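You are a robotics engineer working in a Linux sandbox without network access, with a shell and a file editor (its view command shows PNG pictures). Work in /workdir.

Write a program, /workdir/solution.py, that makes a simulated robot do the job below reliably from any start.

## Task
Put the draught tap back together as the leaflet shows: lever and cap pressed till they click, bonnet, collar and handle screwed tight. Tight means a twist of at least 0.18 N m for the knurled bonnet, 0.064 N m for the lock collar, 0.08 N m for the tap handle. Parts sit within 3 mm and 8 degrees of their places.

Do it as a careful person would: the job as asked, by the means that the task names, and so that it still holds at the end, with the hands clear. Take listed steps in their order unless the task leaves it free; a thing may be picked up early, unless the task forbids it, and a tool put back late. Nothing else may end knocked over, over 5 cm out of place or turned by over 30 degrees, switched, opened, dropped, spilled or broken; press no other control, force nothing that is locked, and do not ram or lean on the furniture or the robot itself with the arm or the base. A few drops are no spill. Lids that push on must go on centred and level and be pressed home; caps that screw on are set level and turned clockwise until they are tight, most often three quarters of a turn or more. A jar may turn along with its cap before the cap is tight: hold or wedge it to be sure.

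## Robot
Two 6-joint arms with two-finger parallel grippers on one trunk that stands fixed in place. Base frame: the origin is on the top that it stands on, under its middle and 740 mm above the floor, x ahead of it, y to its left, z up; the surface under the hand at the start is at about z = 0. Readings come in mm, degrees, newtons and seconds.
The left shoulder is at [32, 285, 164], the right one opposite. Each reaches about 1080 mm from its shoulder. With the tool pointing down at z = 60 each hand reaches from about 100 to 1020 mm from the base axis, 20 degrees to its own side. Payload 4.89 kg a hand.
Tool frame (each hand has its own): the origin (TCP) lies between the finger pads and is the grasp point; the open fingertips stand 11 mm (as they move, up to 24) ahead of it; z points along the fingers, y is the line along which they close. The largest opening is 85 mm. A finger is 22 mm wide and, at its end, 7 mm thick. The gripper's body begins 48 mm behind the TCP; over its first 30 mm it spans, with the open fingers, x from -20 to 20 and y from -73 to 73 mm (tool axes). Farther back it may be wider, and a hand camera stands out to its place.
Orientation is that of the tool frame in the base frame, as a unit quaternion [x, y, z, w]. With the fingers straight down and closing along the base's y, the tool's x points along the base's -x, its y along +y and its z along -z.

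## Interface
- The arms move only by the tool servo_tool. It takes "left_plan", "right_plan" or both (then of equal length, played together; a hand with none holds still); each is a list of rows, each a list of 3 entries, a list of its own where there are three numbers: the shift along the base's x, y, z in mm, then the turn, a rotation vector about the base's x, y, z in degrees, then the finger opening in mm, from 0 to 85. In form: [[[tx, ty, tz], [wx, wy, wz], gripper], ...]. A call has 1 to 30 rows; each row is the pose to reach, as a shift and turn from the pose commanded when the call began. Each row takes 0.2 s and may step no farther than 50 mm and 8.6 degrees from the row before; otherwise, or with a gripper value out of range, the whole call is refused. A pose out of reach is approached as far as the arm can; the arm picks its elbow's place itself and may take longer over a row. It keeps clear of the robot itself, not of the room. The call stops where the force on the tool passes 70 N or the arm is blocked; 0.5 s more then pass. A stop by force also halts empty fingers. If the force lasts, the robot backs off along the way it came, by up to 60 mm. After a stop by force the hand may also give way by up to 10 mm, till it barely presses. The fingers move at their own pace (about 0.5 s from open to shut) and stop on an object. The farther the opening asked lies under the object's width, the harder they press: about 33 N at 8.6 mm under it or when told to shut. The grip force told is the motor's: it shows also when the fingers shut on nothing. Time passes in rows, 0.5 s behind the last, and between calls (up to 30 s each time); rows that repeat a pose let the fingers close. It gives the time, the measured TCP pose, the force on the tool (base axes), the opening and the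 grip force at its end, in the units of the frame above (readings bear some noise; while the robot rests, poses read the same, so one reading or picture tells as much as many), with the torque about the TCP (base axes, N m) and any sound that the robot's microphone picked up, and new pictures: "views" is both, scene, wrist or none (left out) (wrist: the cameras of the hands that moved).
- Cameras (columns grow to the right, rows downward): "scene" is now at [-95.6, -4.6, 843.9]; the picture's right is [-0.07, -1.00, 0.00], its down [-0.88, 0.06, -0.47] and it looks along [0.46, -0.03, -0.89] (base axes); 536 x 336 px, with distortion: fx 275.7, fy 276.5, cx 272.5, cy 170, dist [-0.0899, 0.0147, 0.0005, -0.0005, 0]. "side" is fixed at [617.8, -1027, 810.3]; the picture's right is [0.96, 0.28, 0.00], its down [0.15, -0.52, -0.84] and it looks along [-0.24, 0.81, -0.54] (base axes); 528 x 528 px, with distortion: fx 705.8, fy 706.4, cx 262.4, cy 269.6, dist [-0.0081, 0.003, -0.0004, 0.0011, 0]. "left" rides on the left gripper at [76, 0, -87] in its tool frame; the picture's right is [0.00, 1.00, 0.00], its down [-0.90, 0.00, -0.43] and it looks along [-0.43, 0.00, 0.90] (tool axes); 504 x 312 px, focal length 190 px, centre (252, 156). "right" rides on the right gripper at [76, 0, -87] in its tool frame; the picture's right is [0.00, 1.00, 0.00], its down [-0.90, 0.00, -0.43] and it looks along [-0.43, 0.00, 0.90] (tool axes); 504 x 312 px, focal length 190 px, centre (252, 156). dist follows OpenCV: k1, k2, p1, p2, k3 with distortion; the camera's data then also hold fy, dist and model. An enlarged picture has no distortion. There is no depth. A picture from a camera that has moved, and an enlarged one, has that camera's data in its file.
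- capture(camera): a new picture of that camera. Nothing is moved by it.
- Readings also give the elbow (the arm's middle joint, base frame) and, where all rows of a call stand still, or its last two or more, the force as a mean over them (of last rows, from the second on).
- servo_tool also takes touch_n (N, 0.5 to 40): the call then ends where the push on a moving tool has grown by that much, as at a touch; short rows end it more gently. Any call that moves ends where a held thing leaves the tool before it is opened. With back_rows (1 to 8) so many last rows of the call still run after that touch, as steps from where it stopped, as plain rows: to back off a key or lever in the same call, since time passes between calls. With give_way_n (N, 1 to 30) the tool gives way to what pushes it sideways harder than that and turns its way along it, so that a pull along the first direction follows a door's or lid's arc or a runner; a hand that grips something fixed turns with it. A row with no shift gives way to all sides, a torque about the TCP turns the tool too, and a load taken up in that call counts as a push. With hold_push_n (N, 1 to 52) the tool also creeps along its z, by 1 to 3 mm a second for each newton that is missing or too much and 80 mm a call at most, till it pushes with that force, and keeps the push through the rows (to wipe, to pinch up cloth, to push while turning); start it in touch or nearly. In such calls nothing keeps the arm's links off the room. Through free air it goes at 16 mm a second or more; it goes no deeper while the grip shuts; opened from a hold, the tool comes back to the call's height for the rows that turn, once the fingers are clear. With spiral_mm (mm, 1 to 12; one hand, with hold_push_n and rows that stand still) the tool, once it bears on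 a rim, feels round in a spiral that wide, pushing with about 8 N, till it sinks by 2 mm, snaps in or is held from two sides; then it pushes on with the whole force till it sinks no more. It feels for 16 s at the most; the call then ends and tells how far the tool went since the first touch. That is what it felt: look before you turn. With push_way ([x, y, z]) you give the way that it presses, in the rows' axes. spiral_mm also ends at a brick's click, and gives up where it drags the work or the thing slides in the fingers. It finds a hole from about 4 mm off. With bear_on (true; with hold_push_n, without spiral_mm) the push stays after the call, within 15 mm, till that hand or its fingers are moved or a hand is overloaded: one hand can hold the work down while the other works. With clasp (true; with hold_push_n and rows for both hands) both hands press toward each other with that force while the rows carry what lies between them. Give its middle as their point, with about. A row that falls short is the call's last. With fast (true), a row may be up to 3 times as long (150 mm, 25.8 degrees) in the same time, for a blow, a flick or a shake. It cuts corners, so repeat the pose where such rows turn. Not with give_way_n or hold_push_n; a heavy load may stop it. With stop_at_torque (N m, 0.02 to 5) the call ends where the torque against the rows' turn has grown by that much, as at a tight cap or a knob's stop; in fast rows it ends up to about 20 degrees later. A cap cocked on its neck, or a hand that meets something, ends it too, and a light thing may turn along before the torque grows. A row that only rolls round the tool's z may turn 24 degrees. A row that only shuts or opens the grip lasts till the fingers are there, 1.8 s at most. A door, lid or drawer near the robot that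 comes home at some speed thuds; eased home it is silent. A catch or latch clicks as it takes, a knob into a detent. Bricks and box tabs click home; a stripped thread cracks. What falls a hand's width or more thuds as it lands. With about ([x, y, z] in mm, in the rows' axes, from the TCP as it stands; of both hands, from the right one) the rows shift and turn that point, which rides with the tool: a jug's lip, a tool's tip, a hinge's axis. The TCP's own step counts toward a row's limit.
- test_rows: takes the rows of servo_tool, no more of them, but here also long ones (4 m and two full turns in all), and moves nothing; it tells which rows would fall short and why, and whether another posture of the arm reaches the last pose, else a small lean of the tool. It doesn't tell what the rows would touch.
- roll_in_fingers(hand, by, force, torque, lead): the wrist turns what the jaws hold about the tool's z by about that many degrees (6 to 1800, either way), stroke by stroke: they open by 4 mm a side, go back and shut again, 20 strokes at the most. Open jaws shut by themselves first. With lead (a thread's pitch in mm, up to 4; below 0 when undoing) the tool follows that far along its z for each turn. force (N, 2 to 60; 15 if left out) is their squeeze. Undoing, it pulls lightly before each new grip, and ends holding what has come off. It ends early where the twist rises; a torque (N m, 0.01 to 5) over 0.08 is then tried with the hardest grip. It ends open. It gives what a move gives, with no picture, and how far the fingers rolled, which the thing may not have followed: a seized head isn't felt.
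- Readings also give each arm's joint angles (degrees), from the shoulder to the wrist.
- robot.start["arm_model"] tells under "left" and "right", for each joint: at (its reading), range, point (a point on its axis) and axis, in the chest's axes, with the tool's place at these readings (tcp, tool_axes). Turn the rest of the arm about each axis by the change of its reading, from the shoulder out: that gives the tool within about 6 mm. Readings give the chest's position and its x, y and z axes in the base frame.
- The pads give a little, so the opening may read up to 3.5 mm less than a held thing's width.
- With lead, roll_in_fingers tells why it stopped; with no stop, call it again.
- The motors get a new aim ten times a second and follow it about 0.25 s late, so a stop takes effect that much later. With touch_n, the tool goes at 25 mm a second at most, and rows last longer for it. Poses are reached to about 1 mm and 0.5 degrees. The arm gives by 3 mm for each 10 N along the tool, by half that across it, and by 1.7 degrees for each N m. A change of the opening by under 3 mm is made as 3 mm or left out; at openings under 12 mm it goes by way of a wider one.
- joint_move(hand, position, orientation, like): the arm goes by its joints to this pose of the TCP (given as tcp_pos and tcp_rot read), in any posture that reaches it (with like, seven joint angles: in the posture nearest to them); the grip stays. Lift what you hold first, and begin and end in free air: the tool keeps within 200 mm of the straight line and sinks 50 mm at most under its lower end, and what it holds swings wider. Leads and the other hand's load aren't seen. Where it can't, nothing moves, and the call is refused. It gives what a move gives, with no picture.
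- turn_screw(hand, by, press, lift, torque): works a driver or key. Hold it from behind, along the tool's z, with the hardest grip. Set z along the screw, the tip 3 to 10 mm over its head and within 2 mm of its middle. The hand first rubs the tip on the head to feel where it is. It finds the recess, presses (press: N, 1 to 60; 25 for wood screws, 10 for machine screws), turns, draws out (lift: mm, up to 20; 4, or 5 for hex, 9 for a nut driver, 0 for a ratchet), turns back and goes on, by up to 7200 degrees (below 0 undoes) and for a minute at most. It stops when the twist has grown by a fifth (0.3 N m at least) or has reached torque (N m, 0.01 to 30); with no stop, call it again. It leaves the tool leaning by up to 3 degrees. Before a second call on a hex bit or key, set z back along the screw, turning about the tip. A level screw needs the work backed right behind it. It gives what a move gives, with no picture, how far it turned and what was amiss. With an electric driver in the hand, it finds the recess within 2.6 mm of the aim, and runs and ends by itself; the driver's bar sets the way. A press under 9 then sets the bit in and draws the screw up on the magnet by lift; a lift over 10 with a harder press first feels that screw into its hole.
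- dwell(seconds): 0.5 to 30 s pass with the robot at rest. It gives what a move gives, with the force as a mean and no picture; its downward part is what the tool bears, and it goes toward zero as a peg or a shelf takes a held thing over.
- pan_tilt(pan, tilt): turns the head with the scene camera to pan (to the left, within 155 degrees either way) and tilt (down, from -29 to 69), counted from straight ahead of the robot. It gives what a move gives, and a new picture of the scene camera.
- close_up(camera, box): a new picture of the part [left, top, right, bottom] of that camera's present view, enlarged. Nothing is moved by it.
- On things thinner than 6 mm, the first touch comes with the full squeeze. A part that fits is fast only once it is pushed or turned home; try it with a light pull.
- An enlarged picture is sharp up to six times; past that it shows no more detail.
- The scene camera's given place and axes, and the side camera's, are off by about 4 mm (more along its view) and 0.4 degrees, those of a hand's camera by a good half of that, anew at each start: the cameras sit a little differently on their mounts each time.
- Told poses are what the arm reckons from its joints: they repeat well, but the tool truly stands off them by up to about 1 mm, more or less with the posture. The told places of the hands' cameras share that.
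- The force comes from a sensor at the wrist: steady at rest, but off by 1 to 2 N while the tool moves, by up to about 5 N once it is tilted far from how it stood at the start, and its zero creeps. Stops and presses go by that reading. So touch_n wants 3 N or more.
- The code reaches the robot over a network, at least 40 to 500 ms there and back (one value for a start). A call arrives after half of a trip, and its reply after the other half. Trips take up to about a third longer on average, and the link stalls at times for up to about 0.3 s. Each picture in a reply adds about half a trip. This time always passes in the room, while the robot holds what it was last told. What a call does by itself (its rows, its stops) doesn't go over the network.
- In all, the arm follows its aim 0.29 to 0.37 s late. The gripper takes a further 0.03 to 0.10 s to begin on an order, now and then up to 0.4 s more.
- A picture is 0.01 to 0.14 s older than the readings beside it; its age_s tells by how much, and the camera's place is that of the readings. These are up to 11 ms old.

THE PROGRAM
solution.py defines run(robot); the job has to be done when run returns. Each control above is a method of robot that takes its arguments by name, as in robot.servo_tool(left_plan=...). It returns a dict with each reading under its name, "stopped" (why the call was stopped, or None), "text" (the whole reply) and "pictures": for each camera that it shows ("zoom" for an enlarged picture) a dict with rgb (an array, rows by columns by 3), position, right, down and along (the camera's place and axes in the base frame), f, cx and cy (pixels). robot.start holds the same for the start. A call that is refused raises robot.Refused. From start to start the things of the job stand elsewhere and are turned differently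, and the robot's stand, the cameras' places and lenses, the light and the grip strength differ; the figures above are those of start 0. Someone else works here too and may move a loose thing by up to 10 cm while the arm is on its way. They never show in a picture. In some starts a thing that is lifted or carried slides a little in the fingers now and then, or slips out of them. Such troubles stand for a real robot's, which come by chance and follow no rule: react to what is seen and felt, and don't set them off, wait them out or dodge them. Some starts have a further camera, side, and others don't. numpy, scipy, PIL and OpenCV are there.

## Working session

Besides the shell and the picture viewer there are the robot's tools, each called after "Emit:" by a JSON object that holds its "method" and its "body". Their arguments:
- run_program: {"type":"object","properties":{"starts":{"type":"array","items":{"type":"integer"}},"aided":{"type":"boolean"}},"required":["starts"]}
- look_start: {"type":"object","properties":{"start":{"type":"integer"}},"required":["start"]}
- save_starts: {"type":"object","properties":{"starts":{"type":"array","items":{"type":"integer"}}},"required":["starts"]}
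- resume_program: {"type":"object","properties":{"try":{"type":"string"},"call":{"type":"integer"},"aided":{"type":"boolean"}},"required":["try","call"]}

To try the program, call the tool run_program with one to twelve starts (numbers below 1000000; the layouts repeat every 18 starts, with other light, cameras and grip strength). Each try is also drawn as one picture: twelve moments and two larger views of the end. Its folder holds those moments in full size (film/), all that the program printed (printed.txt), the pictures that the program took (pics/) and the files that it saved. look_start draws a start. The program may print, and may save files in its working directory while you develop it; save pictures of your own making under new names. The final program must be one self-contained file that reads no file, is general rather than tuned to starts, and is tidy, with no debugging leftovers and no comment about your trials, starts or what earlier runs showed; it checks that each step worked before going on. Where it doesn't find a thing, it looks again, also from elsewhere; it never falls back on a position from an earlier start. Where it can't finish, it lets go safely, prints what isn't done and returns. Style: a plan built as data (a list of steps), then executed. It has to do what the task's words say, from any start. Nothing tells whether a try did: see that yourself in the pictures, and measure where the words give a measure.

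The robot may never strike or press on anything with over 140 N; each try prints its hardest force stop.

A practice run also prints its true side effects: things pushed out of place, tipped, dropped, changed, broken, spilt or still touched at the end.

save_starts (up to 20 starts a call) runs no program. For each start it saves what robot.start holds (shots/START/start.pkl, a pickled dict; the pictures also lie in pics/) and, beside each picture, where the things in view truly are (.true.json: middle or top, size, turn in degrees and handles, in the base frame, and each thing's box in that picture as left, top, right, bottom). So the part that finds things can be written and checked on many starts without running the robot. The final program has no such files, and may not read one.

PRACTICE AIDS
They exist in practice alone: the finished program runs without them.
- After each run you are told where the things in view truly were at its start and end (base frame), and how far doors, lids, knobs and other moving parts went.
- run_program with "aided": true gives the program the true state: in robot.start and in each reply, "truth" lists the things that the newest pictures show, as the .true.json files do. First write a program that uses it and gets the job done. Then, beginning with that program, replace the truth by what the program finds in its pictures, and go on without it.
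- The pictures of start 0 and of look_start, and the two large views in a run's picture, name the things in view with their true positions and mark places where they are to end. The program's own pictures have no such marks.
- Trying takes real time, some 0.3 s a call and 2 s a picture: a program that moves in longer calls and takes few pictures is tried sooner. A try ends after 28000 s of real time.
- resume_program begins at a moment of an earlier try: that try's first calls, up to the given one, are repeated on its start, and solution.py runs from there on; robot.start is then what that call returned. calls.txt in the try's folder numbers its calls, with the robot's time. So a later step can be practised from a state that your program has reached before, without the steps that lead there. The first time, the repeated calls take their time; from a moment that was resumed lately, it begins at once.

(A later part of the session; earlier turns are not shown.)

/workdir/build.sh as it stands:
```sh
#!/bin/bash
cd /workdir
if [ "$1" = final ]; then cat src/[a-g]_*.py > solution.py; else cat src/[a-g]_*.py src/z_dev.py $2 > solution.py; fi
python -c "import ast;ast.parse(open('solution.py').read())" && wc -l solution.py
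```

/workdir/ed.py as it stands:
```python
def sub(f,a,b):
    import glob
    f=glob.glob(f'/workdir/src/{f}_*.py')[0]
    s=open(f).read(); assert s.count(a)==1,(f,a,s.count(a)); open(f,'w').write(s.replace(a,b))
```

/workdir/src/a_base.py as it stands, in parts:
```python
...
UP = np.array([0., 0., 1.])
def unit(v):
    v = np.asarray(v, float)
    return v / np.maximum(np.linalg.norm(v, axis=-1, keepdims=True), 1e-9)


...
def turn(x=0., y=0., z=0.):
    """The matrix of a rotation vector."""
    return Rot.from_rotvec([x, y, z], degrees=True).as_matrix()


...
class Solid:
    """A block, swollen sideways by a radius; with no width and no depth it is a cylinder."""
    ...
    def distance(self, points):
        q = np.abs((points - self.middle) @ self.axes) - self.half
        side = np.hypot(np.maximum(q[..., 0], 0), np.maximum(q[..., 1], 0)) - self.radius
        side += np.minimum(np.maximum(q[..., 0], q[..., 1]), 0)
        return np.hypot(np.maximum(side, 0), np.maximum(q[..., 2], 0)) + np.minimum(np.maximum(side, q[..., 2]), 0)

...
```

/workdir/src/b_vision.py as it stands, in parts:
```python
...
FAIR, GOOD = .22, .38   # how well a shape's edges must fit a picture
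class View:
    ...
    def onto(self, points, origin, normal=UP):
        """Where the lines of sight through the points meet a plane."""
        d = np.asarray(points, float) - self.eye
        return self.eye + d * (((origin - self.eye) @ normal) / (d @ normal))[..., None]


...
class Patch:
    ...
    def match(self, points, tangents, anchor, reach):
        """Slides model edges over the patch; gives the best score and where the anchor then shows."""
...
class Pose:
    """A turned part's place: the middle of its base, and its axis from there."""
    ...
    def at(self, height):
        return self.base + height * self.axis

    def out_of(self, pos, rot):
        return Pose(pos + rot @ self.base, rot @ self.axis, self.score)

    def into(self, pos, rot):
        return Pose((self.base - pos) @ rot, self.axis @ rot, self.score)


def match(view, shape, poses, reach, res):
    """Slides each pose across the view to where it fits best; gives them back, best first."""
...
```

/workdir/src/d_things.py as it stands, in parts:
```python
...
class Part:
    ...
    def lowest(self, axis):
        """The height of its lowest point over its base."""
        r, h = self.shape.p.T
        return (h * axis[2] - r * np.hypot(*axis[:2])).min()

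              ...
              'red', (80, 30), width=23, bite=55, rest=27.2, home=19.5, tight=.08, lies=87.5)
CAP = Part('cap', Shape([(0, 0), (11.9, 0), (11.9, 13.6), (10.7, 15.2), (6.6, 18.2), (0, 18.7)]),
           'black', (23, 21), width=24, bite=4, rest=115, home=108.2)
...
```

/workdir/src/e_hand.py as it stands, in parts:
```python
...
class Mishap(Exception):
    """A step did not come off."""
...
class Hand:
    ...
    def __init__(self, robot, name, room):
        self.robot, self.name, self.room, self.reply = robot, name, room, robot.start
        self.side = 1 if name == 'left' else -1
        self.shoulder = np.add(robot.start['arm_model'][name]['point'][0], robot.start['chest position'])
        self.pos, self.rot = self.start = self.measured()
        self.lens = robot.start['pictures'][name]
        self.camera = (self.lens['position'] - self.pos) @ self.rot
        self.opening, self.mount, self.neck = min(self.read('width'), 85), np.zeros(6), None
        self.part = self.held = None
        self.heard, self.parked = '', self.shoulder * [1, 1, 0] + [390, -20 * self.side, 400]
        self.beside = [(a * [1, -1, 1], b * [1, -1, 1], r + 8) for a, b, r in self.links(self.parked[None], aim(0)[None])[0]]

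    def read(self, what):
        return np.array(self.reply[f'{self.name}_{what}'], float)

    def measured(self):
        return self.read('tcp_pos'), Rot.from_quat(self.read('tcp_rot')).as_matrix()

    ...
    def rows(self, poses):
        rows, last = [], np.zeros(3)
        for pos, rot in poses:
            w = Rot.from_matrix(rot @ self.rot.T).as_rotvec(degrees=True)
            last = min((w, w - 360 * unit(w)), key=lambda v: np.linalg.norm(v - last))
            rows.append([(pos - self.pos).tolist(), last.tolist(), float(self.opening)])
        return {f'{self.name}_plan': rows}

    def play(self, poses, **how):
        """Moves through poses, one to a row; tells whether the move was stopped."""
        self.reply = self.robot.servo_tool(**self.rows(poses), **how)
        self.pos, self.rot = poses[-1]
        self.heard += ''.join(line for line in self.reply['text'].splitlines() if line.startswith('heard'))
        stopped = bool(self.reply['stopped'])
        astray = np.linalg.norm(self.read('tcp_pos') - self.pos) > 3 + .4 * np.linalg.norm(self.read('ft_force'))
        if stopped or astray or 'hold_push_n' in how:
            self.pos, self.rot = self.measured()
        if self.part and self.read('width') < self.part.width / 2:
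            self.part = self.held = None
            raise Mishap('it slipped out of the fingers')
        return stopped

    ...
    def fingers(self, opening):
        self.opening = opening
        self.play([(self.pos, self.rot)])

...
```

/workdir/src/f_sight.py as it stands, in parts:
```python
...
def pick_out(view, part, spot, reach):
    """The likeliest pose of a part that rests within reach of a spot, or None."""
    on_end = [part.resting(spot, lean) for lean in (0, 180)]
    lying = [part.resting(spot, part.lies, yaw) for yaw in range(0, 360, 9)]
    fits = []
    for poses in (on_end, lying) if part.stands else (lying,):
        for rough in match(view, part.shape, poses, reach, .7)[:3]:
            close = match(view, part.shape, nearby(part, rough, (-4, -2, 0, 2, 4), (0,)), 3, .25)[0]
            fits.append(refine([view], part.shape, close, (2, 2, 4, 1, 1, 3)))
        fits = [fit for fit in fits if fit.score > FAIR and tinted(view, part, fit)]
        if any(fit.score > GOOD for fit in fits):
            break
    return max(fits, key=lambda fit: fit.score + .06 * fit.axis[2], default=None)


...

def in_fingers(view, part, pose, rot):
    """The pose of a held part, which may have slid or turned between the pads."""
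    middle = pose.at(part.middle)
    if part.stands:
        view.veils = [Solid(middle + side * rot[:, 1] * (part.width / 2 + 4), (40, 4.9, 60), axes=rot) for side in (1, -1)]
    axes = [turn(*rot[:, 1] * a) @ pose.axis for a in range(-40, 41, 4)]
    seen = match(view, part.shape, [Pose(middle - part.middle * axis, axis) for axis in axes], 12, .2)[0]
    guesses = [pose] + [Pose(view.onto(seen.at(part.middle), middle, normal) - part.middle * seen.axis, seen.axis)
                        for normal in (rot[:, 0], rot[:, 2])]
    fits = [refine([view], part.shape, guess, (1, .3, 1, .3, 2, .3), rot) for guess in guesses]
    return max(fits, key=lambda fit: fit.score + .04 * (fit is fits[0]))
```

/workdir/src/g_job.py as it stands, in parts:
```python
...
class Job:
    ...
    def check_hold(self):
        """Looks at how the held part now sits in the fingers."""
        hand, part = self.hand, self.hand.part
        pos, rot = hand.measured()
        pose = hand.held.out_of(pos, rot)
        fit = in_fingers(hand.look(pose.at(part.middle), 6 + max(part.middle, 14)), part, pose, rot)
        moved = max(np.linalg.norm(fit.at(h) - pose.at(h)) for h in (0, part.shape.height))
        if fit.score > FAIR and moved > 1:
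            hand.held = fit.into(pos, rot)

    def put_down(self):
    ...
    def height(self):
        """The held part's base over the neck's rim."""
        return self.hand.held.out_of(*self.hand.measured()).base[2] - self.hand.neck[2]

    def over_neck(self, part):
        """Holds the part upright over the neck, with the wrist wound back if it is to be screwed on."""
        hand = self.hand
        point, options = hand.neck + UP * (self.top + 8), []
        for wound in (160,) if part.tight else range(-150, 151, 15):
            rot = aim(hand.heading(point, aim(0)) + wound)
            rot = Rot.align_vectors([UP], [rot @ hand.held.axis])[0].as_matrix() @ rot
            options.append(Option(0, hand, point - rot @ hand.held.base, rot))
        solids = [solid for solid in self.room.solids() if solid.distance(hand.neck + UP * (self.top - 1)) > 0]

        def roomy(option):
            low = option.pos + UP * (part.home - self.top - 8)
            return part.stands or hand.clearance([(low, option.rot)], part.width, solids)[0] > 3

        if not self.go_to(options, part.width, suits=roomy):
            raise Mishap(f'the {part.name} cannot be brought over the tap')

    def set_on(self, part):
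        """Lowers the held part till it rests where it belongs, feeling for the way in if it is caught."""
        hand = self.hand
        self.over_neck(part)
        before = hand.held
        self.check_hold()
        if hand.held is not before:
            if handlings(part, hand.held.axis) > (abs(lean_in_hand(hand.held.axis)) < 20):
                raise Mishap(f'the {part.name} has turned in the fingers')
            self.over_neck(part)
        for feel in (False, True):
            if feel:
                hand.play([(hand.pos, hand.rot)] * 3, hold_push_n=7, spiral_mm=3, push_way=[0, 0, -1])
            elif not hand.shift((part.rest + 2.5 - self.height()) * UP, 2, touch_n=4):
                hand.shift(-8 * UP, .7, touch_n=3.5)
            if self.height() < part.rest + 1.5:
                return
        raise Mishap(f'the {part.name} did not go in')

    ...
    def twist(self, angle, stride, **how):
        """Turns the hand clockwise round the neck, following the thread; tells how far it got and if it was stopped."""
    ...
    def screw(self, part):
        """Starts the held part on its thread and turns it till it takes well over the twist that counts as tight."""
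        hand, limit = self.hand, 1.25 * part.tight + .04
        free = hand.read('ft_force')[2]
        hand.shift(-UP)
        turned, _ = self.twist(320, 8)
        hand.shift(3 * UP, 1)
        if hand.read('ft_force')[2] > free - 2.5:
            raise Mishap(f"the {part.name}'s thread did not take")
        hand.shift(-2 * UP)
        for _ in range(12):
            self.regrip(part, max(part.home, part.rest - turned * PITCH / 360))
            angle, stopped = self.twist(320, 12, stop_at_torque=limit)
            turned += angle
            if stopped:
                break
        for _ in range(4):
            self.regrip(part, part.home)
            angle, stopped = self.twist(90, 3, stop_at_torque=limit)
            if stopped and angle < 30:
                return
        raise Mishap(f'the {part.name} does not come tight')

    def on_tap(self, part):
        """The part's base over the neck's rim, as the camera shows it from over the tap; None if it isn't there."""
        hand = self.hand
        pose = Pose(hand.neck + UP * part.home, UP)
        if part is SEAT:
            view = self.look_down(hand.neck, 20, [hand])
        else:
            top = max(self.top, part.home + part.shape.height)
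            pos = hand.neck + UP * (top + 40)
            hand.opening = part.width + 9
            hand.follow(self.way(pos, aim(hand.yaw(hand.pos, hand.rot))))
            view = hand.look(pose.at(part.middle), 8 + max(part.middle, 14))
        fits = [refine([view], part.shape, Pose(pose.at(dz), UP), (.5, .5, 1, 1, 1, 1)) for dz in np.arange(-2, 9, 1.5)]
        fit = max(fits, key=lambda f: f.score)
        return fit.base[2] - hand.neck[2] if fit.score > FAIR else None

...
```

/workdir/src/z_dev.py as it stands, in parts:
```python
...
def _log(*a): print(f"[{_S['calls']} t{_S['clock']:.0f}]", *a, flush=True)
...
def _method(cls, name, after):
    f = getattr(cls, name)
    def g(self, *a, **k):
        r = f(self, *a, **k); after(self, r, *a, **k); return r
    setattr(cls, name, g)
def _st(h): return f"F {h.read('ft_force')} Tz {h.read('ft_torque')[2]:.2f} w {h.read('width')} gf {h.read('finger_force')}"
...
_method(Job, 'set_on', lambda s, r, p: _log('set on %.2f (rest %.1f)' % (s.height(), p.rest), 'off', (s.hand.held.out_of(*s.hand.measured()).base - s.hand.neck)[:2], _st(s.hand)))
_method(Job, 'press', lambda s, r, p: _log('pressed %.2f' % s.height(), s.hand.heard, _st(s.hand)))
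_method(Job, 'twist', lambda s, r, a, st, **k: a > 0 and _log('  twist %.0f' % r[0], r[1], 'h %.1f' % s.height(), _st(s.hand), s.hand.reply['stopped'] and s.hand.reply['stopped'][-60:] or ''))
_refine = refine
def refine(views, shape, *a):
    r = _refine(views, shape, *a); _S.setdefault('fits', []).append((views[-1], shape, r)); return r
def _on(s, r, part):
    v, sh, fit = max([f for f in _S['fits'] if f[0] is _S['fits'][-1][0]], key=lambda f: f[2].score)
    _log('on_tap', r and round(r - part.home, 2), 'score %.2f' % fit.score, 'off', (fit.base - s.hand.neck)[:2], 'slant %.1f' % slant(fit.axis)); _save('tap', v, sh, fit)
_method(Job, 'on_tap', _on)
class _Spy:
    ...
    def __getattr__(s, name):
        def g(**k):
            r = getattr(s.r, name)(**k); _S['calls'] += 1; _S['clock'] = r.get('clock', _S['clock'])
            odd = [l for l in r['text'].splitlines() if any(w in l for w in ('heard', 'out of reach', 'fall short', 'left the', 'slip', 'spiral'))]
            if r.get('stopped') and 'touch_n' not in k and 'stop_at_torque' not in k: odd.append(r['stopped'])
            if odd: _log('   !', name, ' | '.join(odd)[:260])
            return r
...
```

View /workdir/v/a.png

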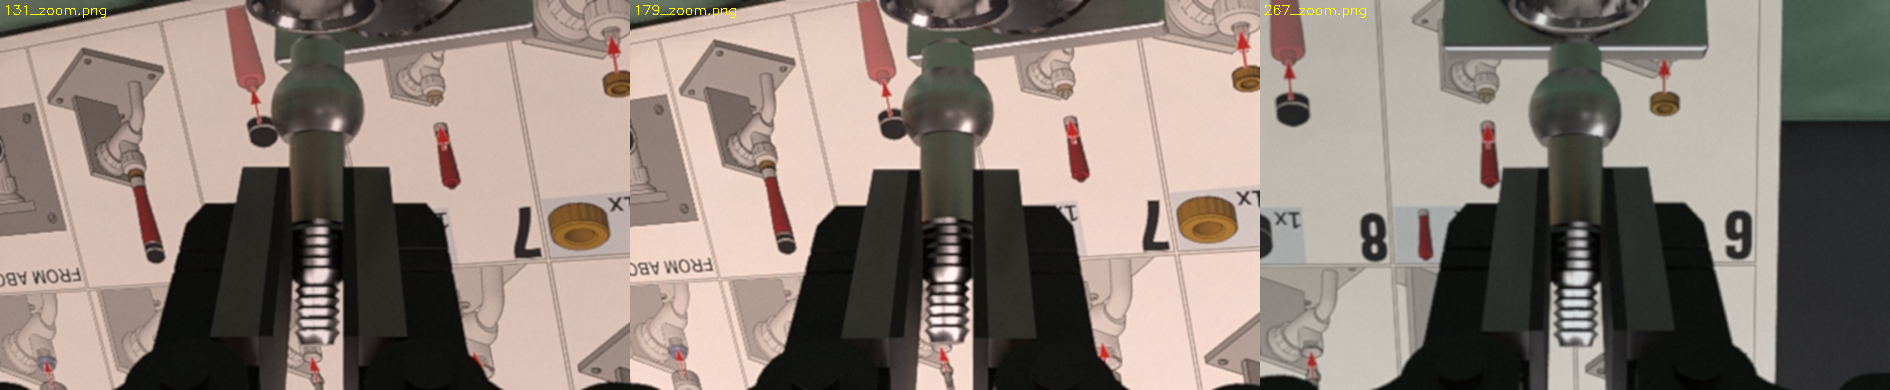

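```bash
cd /workdir && python - <<'EOF'
from ed import sub
s=open('src/f_sight.py').read()
a=s.index('def in_fingers(')
s=s[:a]+'''def in_fingers(view, part, pose, rot):
    """The pose of a held part, which may have slid or turned between the pads."""
    middle, side = pose.at(part.middle), np.cross(rot[:, 1], pose.axis)
    if part.stands:
        view.veils = [Solid(middle + y * rot[:, 1] * (part.width / 2 + 4), (40, 4.9, 60), axes=rot) for y in (1, -1)]

    def best(angles):
        axes = [turn(*rot[:, 1] * a) @ pose.axis for a in angles]
        seen = match(view, part.shape, [Pose(middle - part.middle * axis, axis) for axis in axes], 12, .2)[0]
        middles = [view.onto(seen.at(part.middle), middle, normal) for normal in (side, unit(view.eye - middle), rot[:, 2])]
        fits = [refine([view], part.shape, Pose(m - part.middle * seen.axis, seen.axis), (1, .3, 1, .3, 1, .3), rot)
                for m in middles]
        return max(fits, key=lambda fit: fit.score + .03 * (fit is fits[0]))

    fit, turned = best([0]), best(range(-48, 49, 4))
    if turned.score > fit.score + .07:
        fit = turned
    if abs((fit.at(part.middle) - middle) @ side) < 1.6 and fit.axis @ pose.axis > np.cos(np.radians(4)):
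        slid = (view.onto(fit.at(part.middle), middle, side) - middle) @ pose.axis
        return Pose(pose.at(slid), pose.axis, fit.score)
    return fit


'''
open('src/f_sight.py','w').write(s)
sub('f',"    return max(fits, key=lambda fit: fit.score + .06 * fit.axis[2], default=None)",
"""    return max(fits, default=None,
               key=lambda fit: fit.score + .06 * fit.axis[2] - .015 * abs(fit.base[2] + part.lowest(fit.axis) - spot[2]))""")
sub('d',"[(0, 0), (11.9, 0), (11.9, 13.6), (10.7, 15.2), (6.6, 18.2), (0, 18.7)]","[(0, 9), (5, 9), (5, 0), (11.9, 0), (11.9, 13.6), (10.7, 15.2), (6.6, 18.2), (0, 18.7)]")
sub('g',"solid.distance(hand.neck + UP * (self.top - 1)) > 0]","solid.distance(hand.neck) > 2]")
sub('g','''        """Looks at how the held part now sits in the fingers."""''','''        """Looks at how the held part now sits in the fingers; tells whether it has left its axis."""''')
sub('g',"""        moved = max(np.linalg.norm(fit.at(h) - pose.at(h)) for h in (0, part.shape.height))
        if fit.score > FAIR and moved > 1:
            hand.held = fit.into(pos, rot)
""","""        if fit.score < FAIR:
            return False
        hand.held = fit.into(pos, rot)
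        return fit.axis is not pose.axis
""")
sub('g',"""        before = hand.held
        self.check_hold()
        if hand.held is not before:
""","""        if self.check_hold():
""")
sub('g',"self.twist(320, 12, stop_at_torque=limit)","self.twist(320, 18, stop_at_torque=limit)")
sub('g',"""            if stopped and angle < 30:
                return
""","""            if stopped and angle < 30:
                self.twist(12, 3)
                return
""")
sub('g',"(.5, .5, 1, 1, 1, 1)) for dz","(.15, .15, 2, .3, .3, .3)) for dz")
sub('e',"r + 8) for a, b, r","r + 25) for a, b, r")
sub('e',"""        self.reply = self.robot.servo_tool(**self.rows(poses), **how)
""","""        try:
            self.reply = self.robot.servo_tool(**self.rows(poses), **how)
        except self.robot.Refused as refusal:
            raise Mishap(f'a move was refused ({refusal})')
""")
sub('e',"""        stopped = bool(self.reply['stopped'])
        astray = np.linalg.norm(self.read('tcp_pos') - self.pos) > 3 + .4 * np.linalg.norm(self.read('ft_force'))
        if stopped or astray or 'hold_push_n' in how:
""","""        astray = np.linalg.norm(self.read('tcp_pos') - self.pos) > 3 + .4 * np.linalg.norm(self.read('ft_force'))
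        stopped = astray or bool(self.reply['stopped']) or 'out of reach' in self.reply['text']
        if stopped or 'hold_push_n' in how:
""")
s=open('src/z_dev.py').read()
s=s.replace("""_method(Job, 'press', lambda s, r, p: _log('pressed %.2f' % s.height(), s.hand.heard, _st(s.hand)))
""","""def _sh(h, r, by, *a, **k):
    if k.get('touch_n') and h.part and h.neck is not None: _log('  push', k['touch_n'], r, 'h %.2f' % (h.held.out_of(*h.measured()).base[2] - h.neck[2]), h.heard, _st(h))
_method(Hand, 'shift', _sh)
def _truth(part):
    for t in _S.get('truth') or []:
        if t['name'].endswith(part.name) or t['name'] == 'handle cap' and part is CAP: return np.array(t['centre'], float), t['tilt'], t['yaw']
def _ch(s, r):
    t = _truth(s.hand.part)
    if t: _log('   true-est', (t[0] - s.hand.held.out_of(*s.hand.measured()).at(s.hand.part.middle)) @ s.hand.rot, 'tilt', t[1])
_method(Job, 'check_hold', _ch)
""")
s=s.replace("_S['calls'] += 1;","_S['calls'] += 1; _S['truth'] = r.get('truth');")
s=s.replace("s.hand.reply['stopped'] and s.hand.reply['stopped'][-60:] or ''","'' if 'torque' in (s.hand.reply['stopped'] or 'torque') else s.hand.reply['stopped']")
s=s.replace("_log('on_tap', r and round(r - part.home, 2),","_log('on_tap', r and round(r - part.home, 2), 'true', _truth(part),")
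open('src/z_dev.py','w').write(s)
EOF
./build.sh dev; cat > lg.sh <<'EOF'
#!/bin/bash
d=$(ls -d runs/*start$1 | tail -1); cut -c1-${3:-150} $d/printed.txt | grep -v "^Done\|twist 320 False" | sed -n "${2:-1,200}p"
EOF
chmod +x lg.sh
```

```text
1305 solution.py
```

Emit:
{"method": "run_program", "body": {"starts": [20,36,37,39], "aided": true}}

```text
start 20: the program ran to its end; ended at 534 s after 310 calls; force stops 0; side effects: none; picture: runs/031_start20/film.png
truly, at the start (base frame, mm): ball seat middle [141.0, -116.0, 5.0], turned -34.0 degrees; bearing cup middle [262.0, -139.0, 5.0], turned -28.0 degrees; ball lever middle [204.0, -158.0, 6.0], turned -53.0 degrees; knurled bonnet middle [208.0, 43.0, 9.0], turned 18.0 degrees; lock collar middle [468.0, 68.0, 5.0], turned 57.0 degrees; tap handle middle [396.0, -290.0, 58.0], turned -102.0 degrees; handle cap middle [476.0, -39.0, 10.0], turned 35.0 degrees; tap leaflet middle [623.0, -149.0, 133.0], turned -87.0 degrees; drying board middle [404.0, -256.0, 14.0], turned -102.0 degrees
truly, at the end (base frame, mm): ball seat middle [325.0, -30.0, 104.0], turned -59.0 degrees; bearing cup middle [325.0, -30.0, 119.0], turned -45.0 degrees; ball lever middle [325.0, -30.0, 122.0], turned 132.0 degrees; knurled bonnet middle [325.0, -30.0, 118.0], turned 141.0 degrees; lock collar middle [325.0, -30.0, 134.0], turned 60.0 degrees; tap handle middle [325.0, -30.0, 187.0], turned 27.0 degrees; handle cap middle [325.0, -30.0, 236.0], turned 26.0 degrees; drying board middle [404.0, -256.0, 14.0], turned -102.0 degrees; tap leaflet middle [623.0, -149.0, 133.0], turned -87.0 degrees
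 [-0.    0.05] slant 0.0
Done: screw on the lock collar.
[237 t400] pick_out handle [ 402.11 -290.58    9.7 ] 28 mid [ 395.99 -289.73   58.89] slant 0.7 yaw 4 score 0.43
[240 t402] pin_down mid [ 395.95 -289.62   57.22] slant 0.0 yaw -86 score 0.43
[244 t411] took right yaw 165 lean 0 [-0.01 -0.   78.77] F [ 1.  -0.6 -0.5] Tz -0.02 w 22.5 gf 22.6
[247 t415] in_fingers shift [-0.   -0.    0.82] lean 0.0 score 0.31
[247 t415]    true-est [ 0.53  0.41 -1.79] tilt 0
[248 t418]   push 4 False h 29.61 heard: snap F [ 0.   0.1 -0.5] Tz 0.00 w 22.5 gf 22.6
[249 t420]   push 3.5 True h 25.11 heard: snap F [ 0.3 -0.7  1. ] Tz 0.01 w 22.5 gf 23.1
[249 t420] set on 25.11 (rest 27.2) off [-0.39 -0.34] F [ 0.3 -0.7  1. ] Tz 0.01 w 22.5 gf 23.1
[252 t431]   twist 320 False h 24.0 F [-0.9 -1.   3.6] Tz 0.01 w 22.5 gf 22.8 
[259 t445]   twist 320 False h 24.8 F [-0.2 -0.5  0. ] Tz 0.01 w 22.9 gf 22.8 
[263 t455]   twist 320 False h 23.3 F [ 0.2 -0.3  0.7] Tz 0.02 w 22.9 gf 23.0 
[267 t465]   twist 320 False h 21.9 F [-0.9  0.   0.6] Tz 0.00 w 23.1 gf 23.1 
[271 t476]   twist 320 False h 20.7 F [-0.2 -0.7  0.3] Tz 0.00 w 22.1 gf 22.9 
[275 t484]   twist 108 True h 20.3 F [-0.6  2.5  0.5] Tz -0.13 w 22.9 gf 23.4 
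[280 t490]   twist 4 True h 19.3 F [-1.   0.5  0.5] Tz -0.14 w 22.9 gf 22.7 
[281 t492]   twist 12 False h 19.2 F [-0.1 -0.7  0.3] Tz 0.20 w 22.9 gf 22.9 
[286 t498] on_tap -1.44 true (array([325., -30., 187.]), 0, 27.0) score 0.49 off [-0.62  0.32] slant 0.2
Done: screw on the handle.
[289 t502] pick_out cap [476.35 -38.06  -0.3 ] 28 mid [476.08 -38.39   7.71] slant 1.4 yaw -102 score 0.65
[292 t504] pin_down mid [475.71 -38.51   9.53] slant 0.0 yaw -51 score 0.55
[296 t511] took right yaw 135 lean 0 [ 0.17  0.   27.72] F [-0.7 -0.5  0.3] Tz -0.02 w 23.5 gf 22.8
[299 t514] in_fingers shift [ 0.    0.   -1.34] lean 0.0 score 0.39
[299 t514]    true-est [ 0.5  -0.55  0.07] tilt 0
[300 t516]   push 4 False h 117.52 heard: snap F [-0.1 -0.2  1.2] Tz -0.01 w 23.5 gf 22.6
[301 t520]   push 3.5 False h 109.62 heard: snap F [ 0.4 -1.1  0.6] Tz -0.01 w 23.5 gf 23.0
[301 t520] set on 109.62 (rest 115.0) off [-0.04  0.16] F [ 0.4 -1.1  0.6] Tz -0.01 w 23.5 gf 23.0
[302 t523]    ! servo_tool heard: snap
[302 t523]   push 17 True h 107.82 heard: snap F [ 0.2 -1.3  1.4] Tz 0.00 w 23.5 gf 22.9
[307 t528] on_tap -0.61 true (array([325., -30., 236.]), 0, 26.0) score 0.57 off [-0.16  0.13] slant 0.9
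Done: press on the cap.
Done: move the hands clear.
[310 t534] real 431 s, cpu 17 s

start 36: the program ran to its end; ended at 655 s after 331 calls; force stops 0; side effects: none; picture: runs/031_start36/film.png
truly, at the start (base frame, mm): ball seat middle [161.0, 24.0, 5.0], turned -77.0 degrees; bearing cup middle [277.0, -256.0, 5.0], turned -169.0 degrees; ball lever middle [352.0, -132.0, 6.0], turned -60.0 degrees; knurled bonnet middle [400.0, 40.0, 9.0], turned -94.0 degrees; lock collar middle [475.0, 87.0, 5.0], turned -102.0 degrees; tap handle middle [525.0, -263.0, 58.0], turned -52.0 degrees; handle cap middle [157.0, -164.0, 10.0], turned -43.0 degrees; tap leaflet middle [618.0, 79.0, 133.0], turned -95.0 degrees; drying board middle [503.0, -235.0, 14.0], turned -52.0 degrees
truly, at the end (base frame, mm): ball seat middle [325.0, -30.0, 104.0], turned -77.0 degrees; bearing cup middle [325.0, -30.0, 119.0], turned 171.0 degrees; ball lever middle [325.0, -30.0, 122.0], turned 129.0 degrees; knurled bonnet middle [325.0, -30.0, 118.0], turned 55.0 degrees; lock collar middle [325.0, -30.0, 134.0], turned 5.0 degrees; tap handle middle [325.0, -30.0, 186.0], turned 13.0 degrees; handle cap middle [325.0, -30.0, 236.0], turned -49.0 degrees; drying board middle [503.0, -235.0, 14.0], turned -52.0 degrees
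0, 12.0) score 0.72 off [-0.03  0.03] slant 0.0
Done: screw on the lock collar.
[257 t497] pick_out handle [ 531.75 -266.23    9.8 ] 28 mid [ 525.05 -262.13   61.1 ] slant 0.4 yaw -21 score 0.59
[260 t500] pin_down mid [ 525.01 -262.26   58.18] slant 0.0 yaw -40 score 0.48
[264 t510] took right yaw -135 lean 0 [-0.81  0.   79.02] F [-0.4  0.3 -0.1] Tz -0.01 w 22.8 gf 35.2
[269 t522] in_fingers shift [-0.    0.    0.76] lean 0.0 score 0.40
[269 t522]    true-est [ 0.09  0.02 -0.88] tilt 0
[270 t526]   push 4 False h 30.02 heard: snap F [0.1 0.2 0.5] Tz 0.01 w 22.8 gf 35.3
[271 t528]   push 3.5 True h 26.12 heard: snap F [-0.4  0.6  0.8] Tz 0.01 w 22.8 gf 36.2
[271 t528] set on 26.12 (rest 27.2) off [ 0.48 -0.19] F [-0.4  0.6  0.8] Tz 0.01 w 22.8 gf 36.2
[274 t540]   twist 320 False h 24.8 F [ 0.5 -0.3  3.8] Tz 0.04 w 22.8 gf 35.9 
[281 t555]   twist 320 False h 24.9 F [-0.2  0.6  0.5] Tz 0.03 w 23.2 gf 35.7 
[285 t566]   twist 320 False h 23.0 F [0.1 0.1 0.7] Tz 0.02 w 23.2 gf 35.6 
[289 t577]   twist 320 False h 22.0 F [0.  0.2 0.7] Tz 0.02 w 22.8 gf 35.8 
[293 t588]   twist 320 False h 20.5 F [0.2 0.3 0.9] Tz 0.01 w 22.8 gf 35.4 
[297 t596]   twist 104 True h 20.0 F [0.2 0.6 0.5] Tz -0.09 w 22.8 gf 36.1 
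[301 t603]   twist 9 True h 19.4 F [0.1 0.1 0.7] Tz -0.10 w 22.8 gf 35.9 
[302 t605]   twist 12 False h 19.3 F [-0.1 -0.2  0.5] Tz 0.25 w 22.8 gf 35.6 
[307 t612] on_tap -0.48 true (array([325., -30., 186.]), 0, 13.0) score 0.53 off [0.37 0.07] slant 0.1
Done: screw on the handle.
[310 t617] pick_out cap [ 157.69 -164.45   -0.2 ] 28 mid [ 156.94 -163.4     8.74] slant 0.4 yaw -82 score 0.76
[313 t620] pin_down mid [ 156.86 -163.49    9.74] slant 0.0 yaw 150 score 0.52
[317 t628] took right yaw 195 lean -0 [-0.56 -0.   27.71] F [0.  0.5 0.3] Tz -0.01 w 24.0 gf 35.7
[320 t632] in_fingers shift [0.   0.   0.04] lean 0.0 score 0.49
[320 t632]    true-est [ 0.18  0.26 -0.3 ] tilt 0
[321 t634]   push 4 False h 117.95 heard: snap F [0.7 0.8 0.9] Tz 0.01 w 24.0 gf 35.6
[322 t638]   push 3.5 False h 109.65 heard: snap F [0.  0.7 0.8] Tz -0.01 w 24.0 gf 36.4
[322 t638] set on 109.65 (rest 115.0) off [-0.38 -0.01] F [0.  0.7 0.8] Tz -0.01 w 24.0 gf 36.4
[323 t641]    ! servo_tool heard: snap
[323 t641]   push 17 True h 107.95 heard: snap F [-0.1  0.2  1.7] Tz 0.00 w 24.0 gf 36.2
[328 t646] on_tap -0.71 true (array([325., -30., 236.]), 0, -49.0) score 0.63 off [-0.16  0.23] slant 0.8
Done: press on the cap.
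Done: move the hands clear.
[331 t655] real 484 s, cpu 18 s

start 37: the program ran to its end; ended at 414 s after 260 calls; force stops 0; side effects: none; picture: runs/031_start37/film.png
truly, at the start (base frame, mm): ball seat middle [196.0, 117.0, 5.0], turned 62.0 degrees; bearing cup middle [184.0, -139.0, 5.0], turned 170.0 degrees; ball lever middle [361.0, -133.0, 16.0], turned 177.0 degrees; knurled bonnet middle [163.0, 219.0, 9.0], turned -81.0 degrees; lock collar middle [292.0, 168.0, 5.0], turned -37.0 degrees; tap handle middle [324.0, -164.0, 58.0], turned -115.0 degrees; handle cap middle [388.0, 78.0, 10.0], turned 176.0 degrees; tap leaflet middle [542.0, 116.0, 133.0], turned -90.0 degrees; drying board middle [339.0, -132.0, 14.0], turned -115.0 degrees
truly, at the end (base frame, mm): ball seat middle [275.0, 70.0, 104.0], turned 67.0 degrees; bearing cup middle [184.0, -139.0, 5.0], turned 170.0 degrees; ball lever middle [275.0, 70.0, 123.0], turned 112.0 degrees; knurled bonnet middle [163.0, 219.0, 9.0], turned -81.0 degrees; lock collar middle [292.0, 168.0, 5.0], turned -37.0 degrees; tap handle middle [324.0, -164.0, 58.0], turned -115.0 degrees; handle cap middle [388.0, 78.0, 10.0], turned 176.0 degrees; tap leaflet middle [542.0, 116.0, 133.0], turned -90.0 degrees
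3.6
[126 t206] set on -9.10 (rest -7.0) off [-0.4  -0.38] F [ 0.5  0.9 -0.5] Tz -0.04 w 8.3 gf 23.6
[128 t212]    ! servo_tool heard: snap
[128 t212]   push 17 False h -23.95 heard: snap F [-0.2  1.6 10.6] Tz -0.07 w 8.3 gf 23.6
ball lever: the right arm was held up on its way; trying again
[135 t225] pick_out ball lever [ 420.35 -321.42    0.4 ] 28 None
[139 t232] pick_out ball lever [  2.32 -46.5    0.4 ] 28 None
[139 t232] scan [  5.29 478.25   9.  ] 10
[142 t236] scan [  2.32 -46.5    9.  ] 10
[145 t241] scan [ 420.35 -321.42    5.3 ] 11
[148 t247] pick_out ball lever [ 341.26 -131.19   10.4 ] 62 None
[151 t251] scan [385.26  70.81   0.  ] 11
[154 t254] pick_out ball lever [298.76  70.81   8.4 ] 62 None
[161 t261] survey {'leaflet': (array([455.26, 118.81]), np.float64(0.0)), 'tap': (array([275.26,  70.81]), np.float64(0.0)), 'board': (array([ 341.26, -131.19]), np.float64(64.0))} 10
[165 t270] pick_out ball lever [ 11.25 -60.82   0.4 ] 28 None
[165 t270] scan [ 14.92 464.38   9.  ] 10
[168 t273] scan [ 11.25 -60.82   9.  ] 12
[173 t283] scan [170. 290.   0.] 11
[178 t291] scan [ 170. -290.    0.] 11
[181 t295] scan [120.   0.   0.] 10
[184 t300] pick_out ball lever [74.27  0.95  0.4 ] 28 None
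[187 t304] scan [74.27  0.95  9.  ] 10
[190 t307] pick_out ball lever [ 70.54 -21.72   0.4 ] 28 None
[194 t316] scan [ 70.54 -21.72   9.  ] 8
[197 t322] pick_out ball lever [81.67 29.13  0.4 ] 28 None
[200 t326] scan [81.67 29.13  9.  ] 8
[203 t330] pick_out ball lever [ 84.03 -23.99   0.4 ] 28 None
[206 t333] scan [ 84.03 -23.99   9.  ] 8
[212 t345] scan [ 20. 150.   0.] 9
[215 t349] pick_out ball lever [161.13 221.56   0.4 ] 28 None
[218 t353] scan [161.13 221.56   9.  ] 9
[224 t364] scan [  20. -150.    0.] 9
[227 t368] pick_out ball lever [-21.19 -73.71   0.4 ] 28 None
[230 t372] scan [-21.19 -73.71   9.  ] 10
[230 t372] scan [  15.37 -368.09    9.  ] 10
[235 t381] scan [400. 280.   0.] 10
[240 t387] scan [ 400. -280.    0.] 11
[243 t391] scan [280.   0.   0.] 11
[248 t400] scan [260. 460.   0.] 11
[253 t407] scan [ 260. -460.    0.] 11
[260 t412] survey {'leaflet': (array([455.26, 118.81]), np.float64(0.0)), 'tap': (array([275.26,  70.81]), np.float64(0.0)), 'board': (array([ 341.26, -131.19]), np.float64(64.0))} 12
Stopped: the ball lever is nowhere to be seen. Not done: press in the ball lever; put on the bearing cup; screw on the bonnet; screw on the lock collar; screw on the handle; press on the cap; move the hands clear.
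[260 t412] real 244 s, cpu 25 s

start 39: the program ran to its end; ended at 185 s after 122 calls; force stops 0; side effects: none; picture: runs/031_start39/film.png
truly, at the start (base frame, mm): ball seat middle [179.0, 209.0, 5.0], turned 141.0 degrees; bearing cup middle [188.0, -27.0, 5.0], turned -35.0 degrees; ball lever middle [264.0, 142.0, 6.0], turned -87.0 degrees; knurled bonnet middle [-30.0, 160.0, 9.0], turned 137.0 degrees; lock collar middle [324.0, 216.0, 5.0], turned -63.0 degrees; tap handle middle [214.0, -172.0, 58.0], turned -72.0 degrees; handle cap middle [49.0, -115.0, 10.0], turned -50.0 degrees; tap leaflet middle [524.0, 142.0, 133.0], turned -94.0 degrees
truly, at the end (base frame, mm): ball seat middle [225.0, 70.0, 104.0], turned 114.0 degrees; bearing cup middle [188.0, -27.0, 5.0], turned -35.0 degrees; ball lever middle [264.0, 142.0, 6.0], turned -87.0 degrees; knurled bonnet middle [-30.0, 160.0, 9.0], turned 137.0 degrees; lock collar middle [324.0, 216.0, 5.0], turned -63.0 degrees; tap handle middle [214.0, -172.0, 58.0], turned -72.0 degrees; handle cap middle [49.0, -115.0, 10.0], turned -50.0 degrees; tap leaflet middle [524.0, 142.0, 133.0], turned -94.0 degrees; drying board middle [203.0, -139.0, 14.0], turned -72.0 degrees
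 -0.01 w 17.2 gf 35.4
[85 t144] in_fingers shift [-0.   -0.   -0.08] lean 0.0 score 0.51
[85 t144]    true-est [ 0.32  0.28 -0.21] tilt 0
[86 t146]   push 4 False h -1.11  F [1.2 0.9 1. ] Tz 0.00 w 17.2 gf 35.8
[87 t149]   push 3.5 True h -3.41  F [1.2 1.  0.8] Tz 0.00 w 17.2 gf 35.9
[87 t149] set on -3.41 (rest -4.0) off [0.13 0.26] F [1.2 1.  0.8] Tz 0.00 w 17.2 gf 35.9
[92 t154] on_tap 1.79 true (array([225.,  70., 104.]), 0, 114.0) score 0.65 off [-0.28 -0.29] slant 0.1
Done: drop in the ball seat.
[95 t157] pick_out ball lever [267.81 142.34  -0.5 ] 28 mid [263.56 142.89   4.89] slant 97.0 yaw -179 score 0.48
ball lever: no hand can get at the ball lever; trying again
[98 t160] pick_out ball lever [263.56 142.89  -0.5 ] 28 mid [263.29 142.66   4.94] slant 97.1 yaw -179 score 0.49
ball lever: no hand can get at the ball lever; trying again
[101 t163] pick_out ball lever [263.29 142.66  -0.5 ] 28 mid [263.39 142.68   4.84] slant 97.1 yaw -179 score 0.50
ball lever: no hand can get at the ball lever; trying again
[104 t166] pick_out ball lever [263.39 142.68  -0.5 ] 28 mid [263.39 142.66   4.87] slant 97.0 yaw -179 score 0.50
ball lever: no hand can get at the ball lever; trying again
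[107 t170] pick_out ball lever [263.39 142.66  -0.5 ] 28 mid [263.39 142.68   4.81] slant 97.1 yaw -179 score 0.51
ball lever: no hand can get at the ball lever; trying again
[110 t172] pick_out ball lever [263.39 142.68  -0.5 ] 28 mid [263.39 142.68   4.77] slant 97.0 yaw -179 score 0.50
ball lever: no hand can get at the ball lever; trying again
[113 t176] pick_out ball lever [263.39 142.68  -0.5 ] 28 mid [263.4  142.67   4.87] slant 97.1 yaw -179 score 0.49
ball lever: no hand can get at the ball lever; trying again
[116 t178] pick_out ball lever [263.4  142.67  -0.5 ] 28 mid [263.39 142.68   4.78] slant 97.0 yaw -179 score 0.50
ball lever: no hand can get at the ball lever; trying again
[119 t182] pick_out ball lever [263.39 142.68  -0.5 ] 28 mid [263.39 142.68   4.85] slant 97.1 yaw -179 score 0.50
ball lever: no hand can get at the ball lever; trying again
[122 t184] pick_out ball lever [263.39 142.68  -0.5 ] 28 mid [263.28 142.67   4.92] slant 97.1 yaw -179 score 0.49
ball lever: no hand can get at the ball lever; trying again
Stopped: the ball lever is not in its place. Not done: press in the ball lever; put on the bearing cup; screw on the bonnet; screw on the lock collar; screw on the handle; press on the cap; move the hands clear.
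[122 t184] real 118 s, cpu 13 s
```

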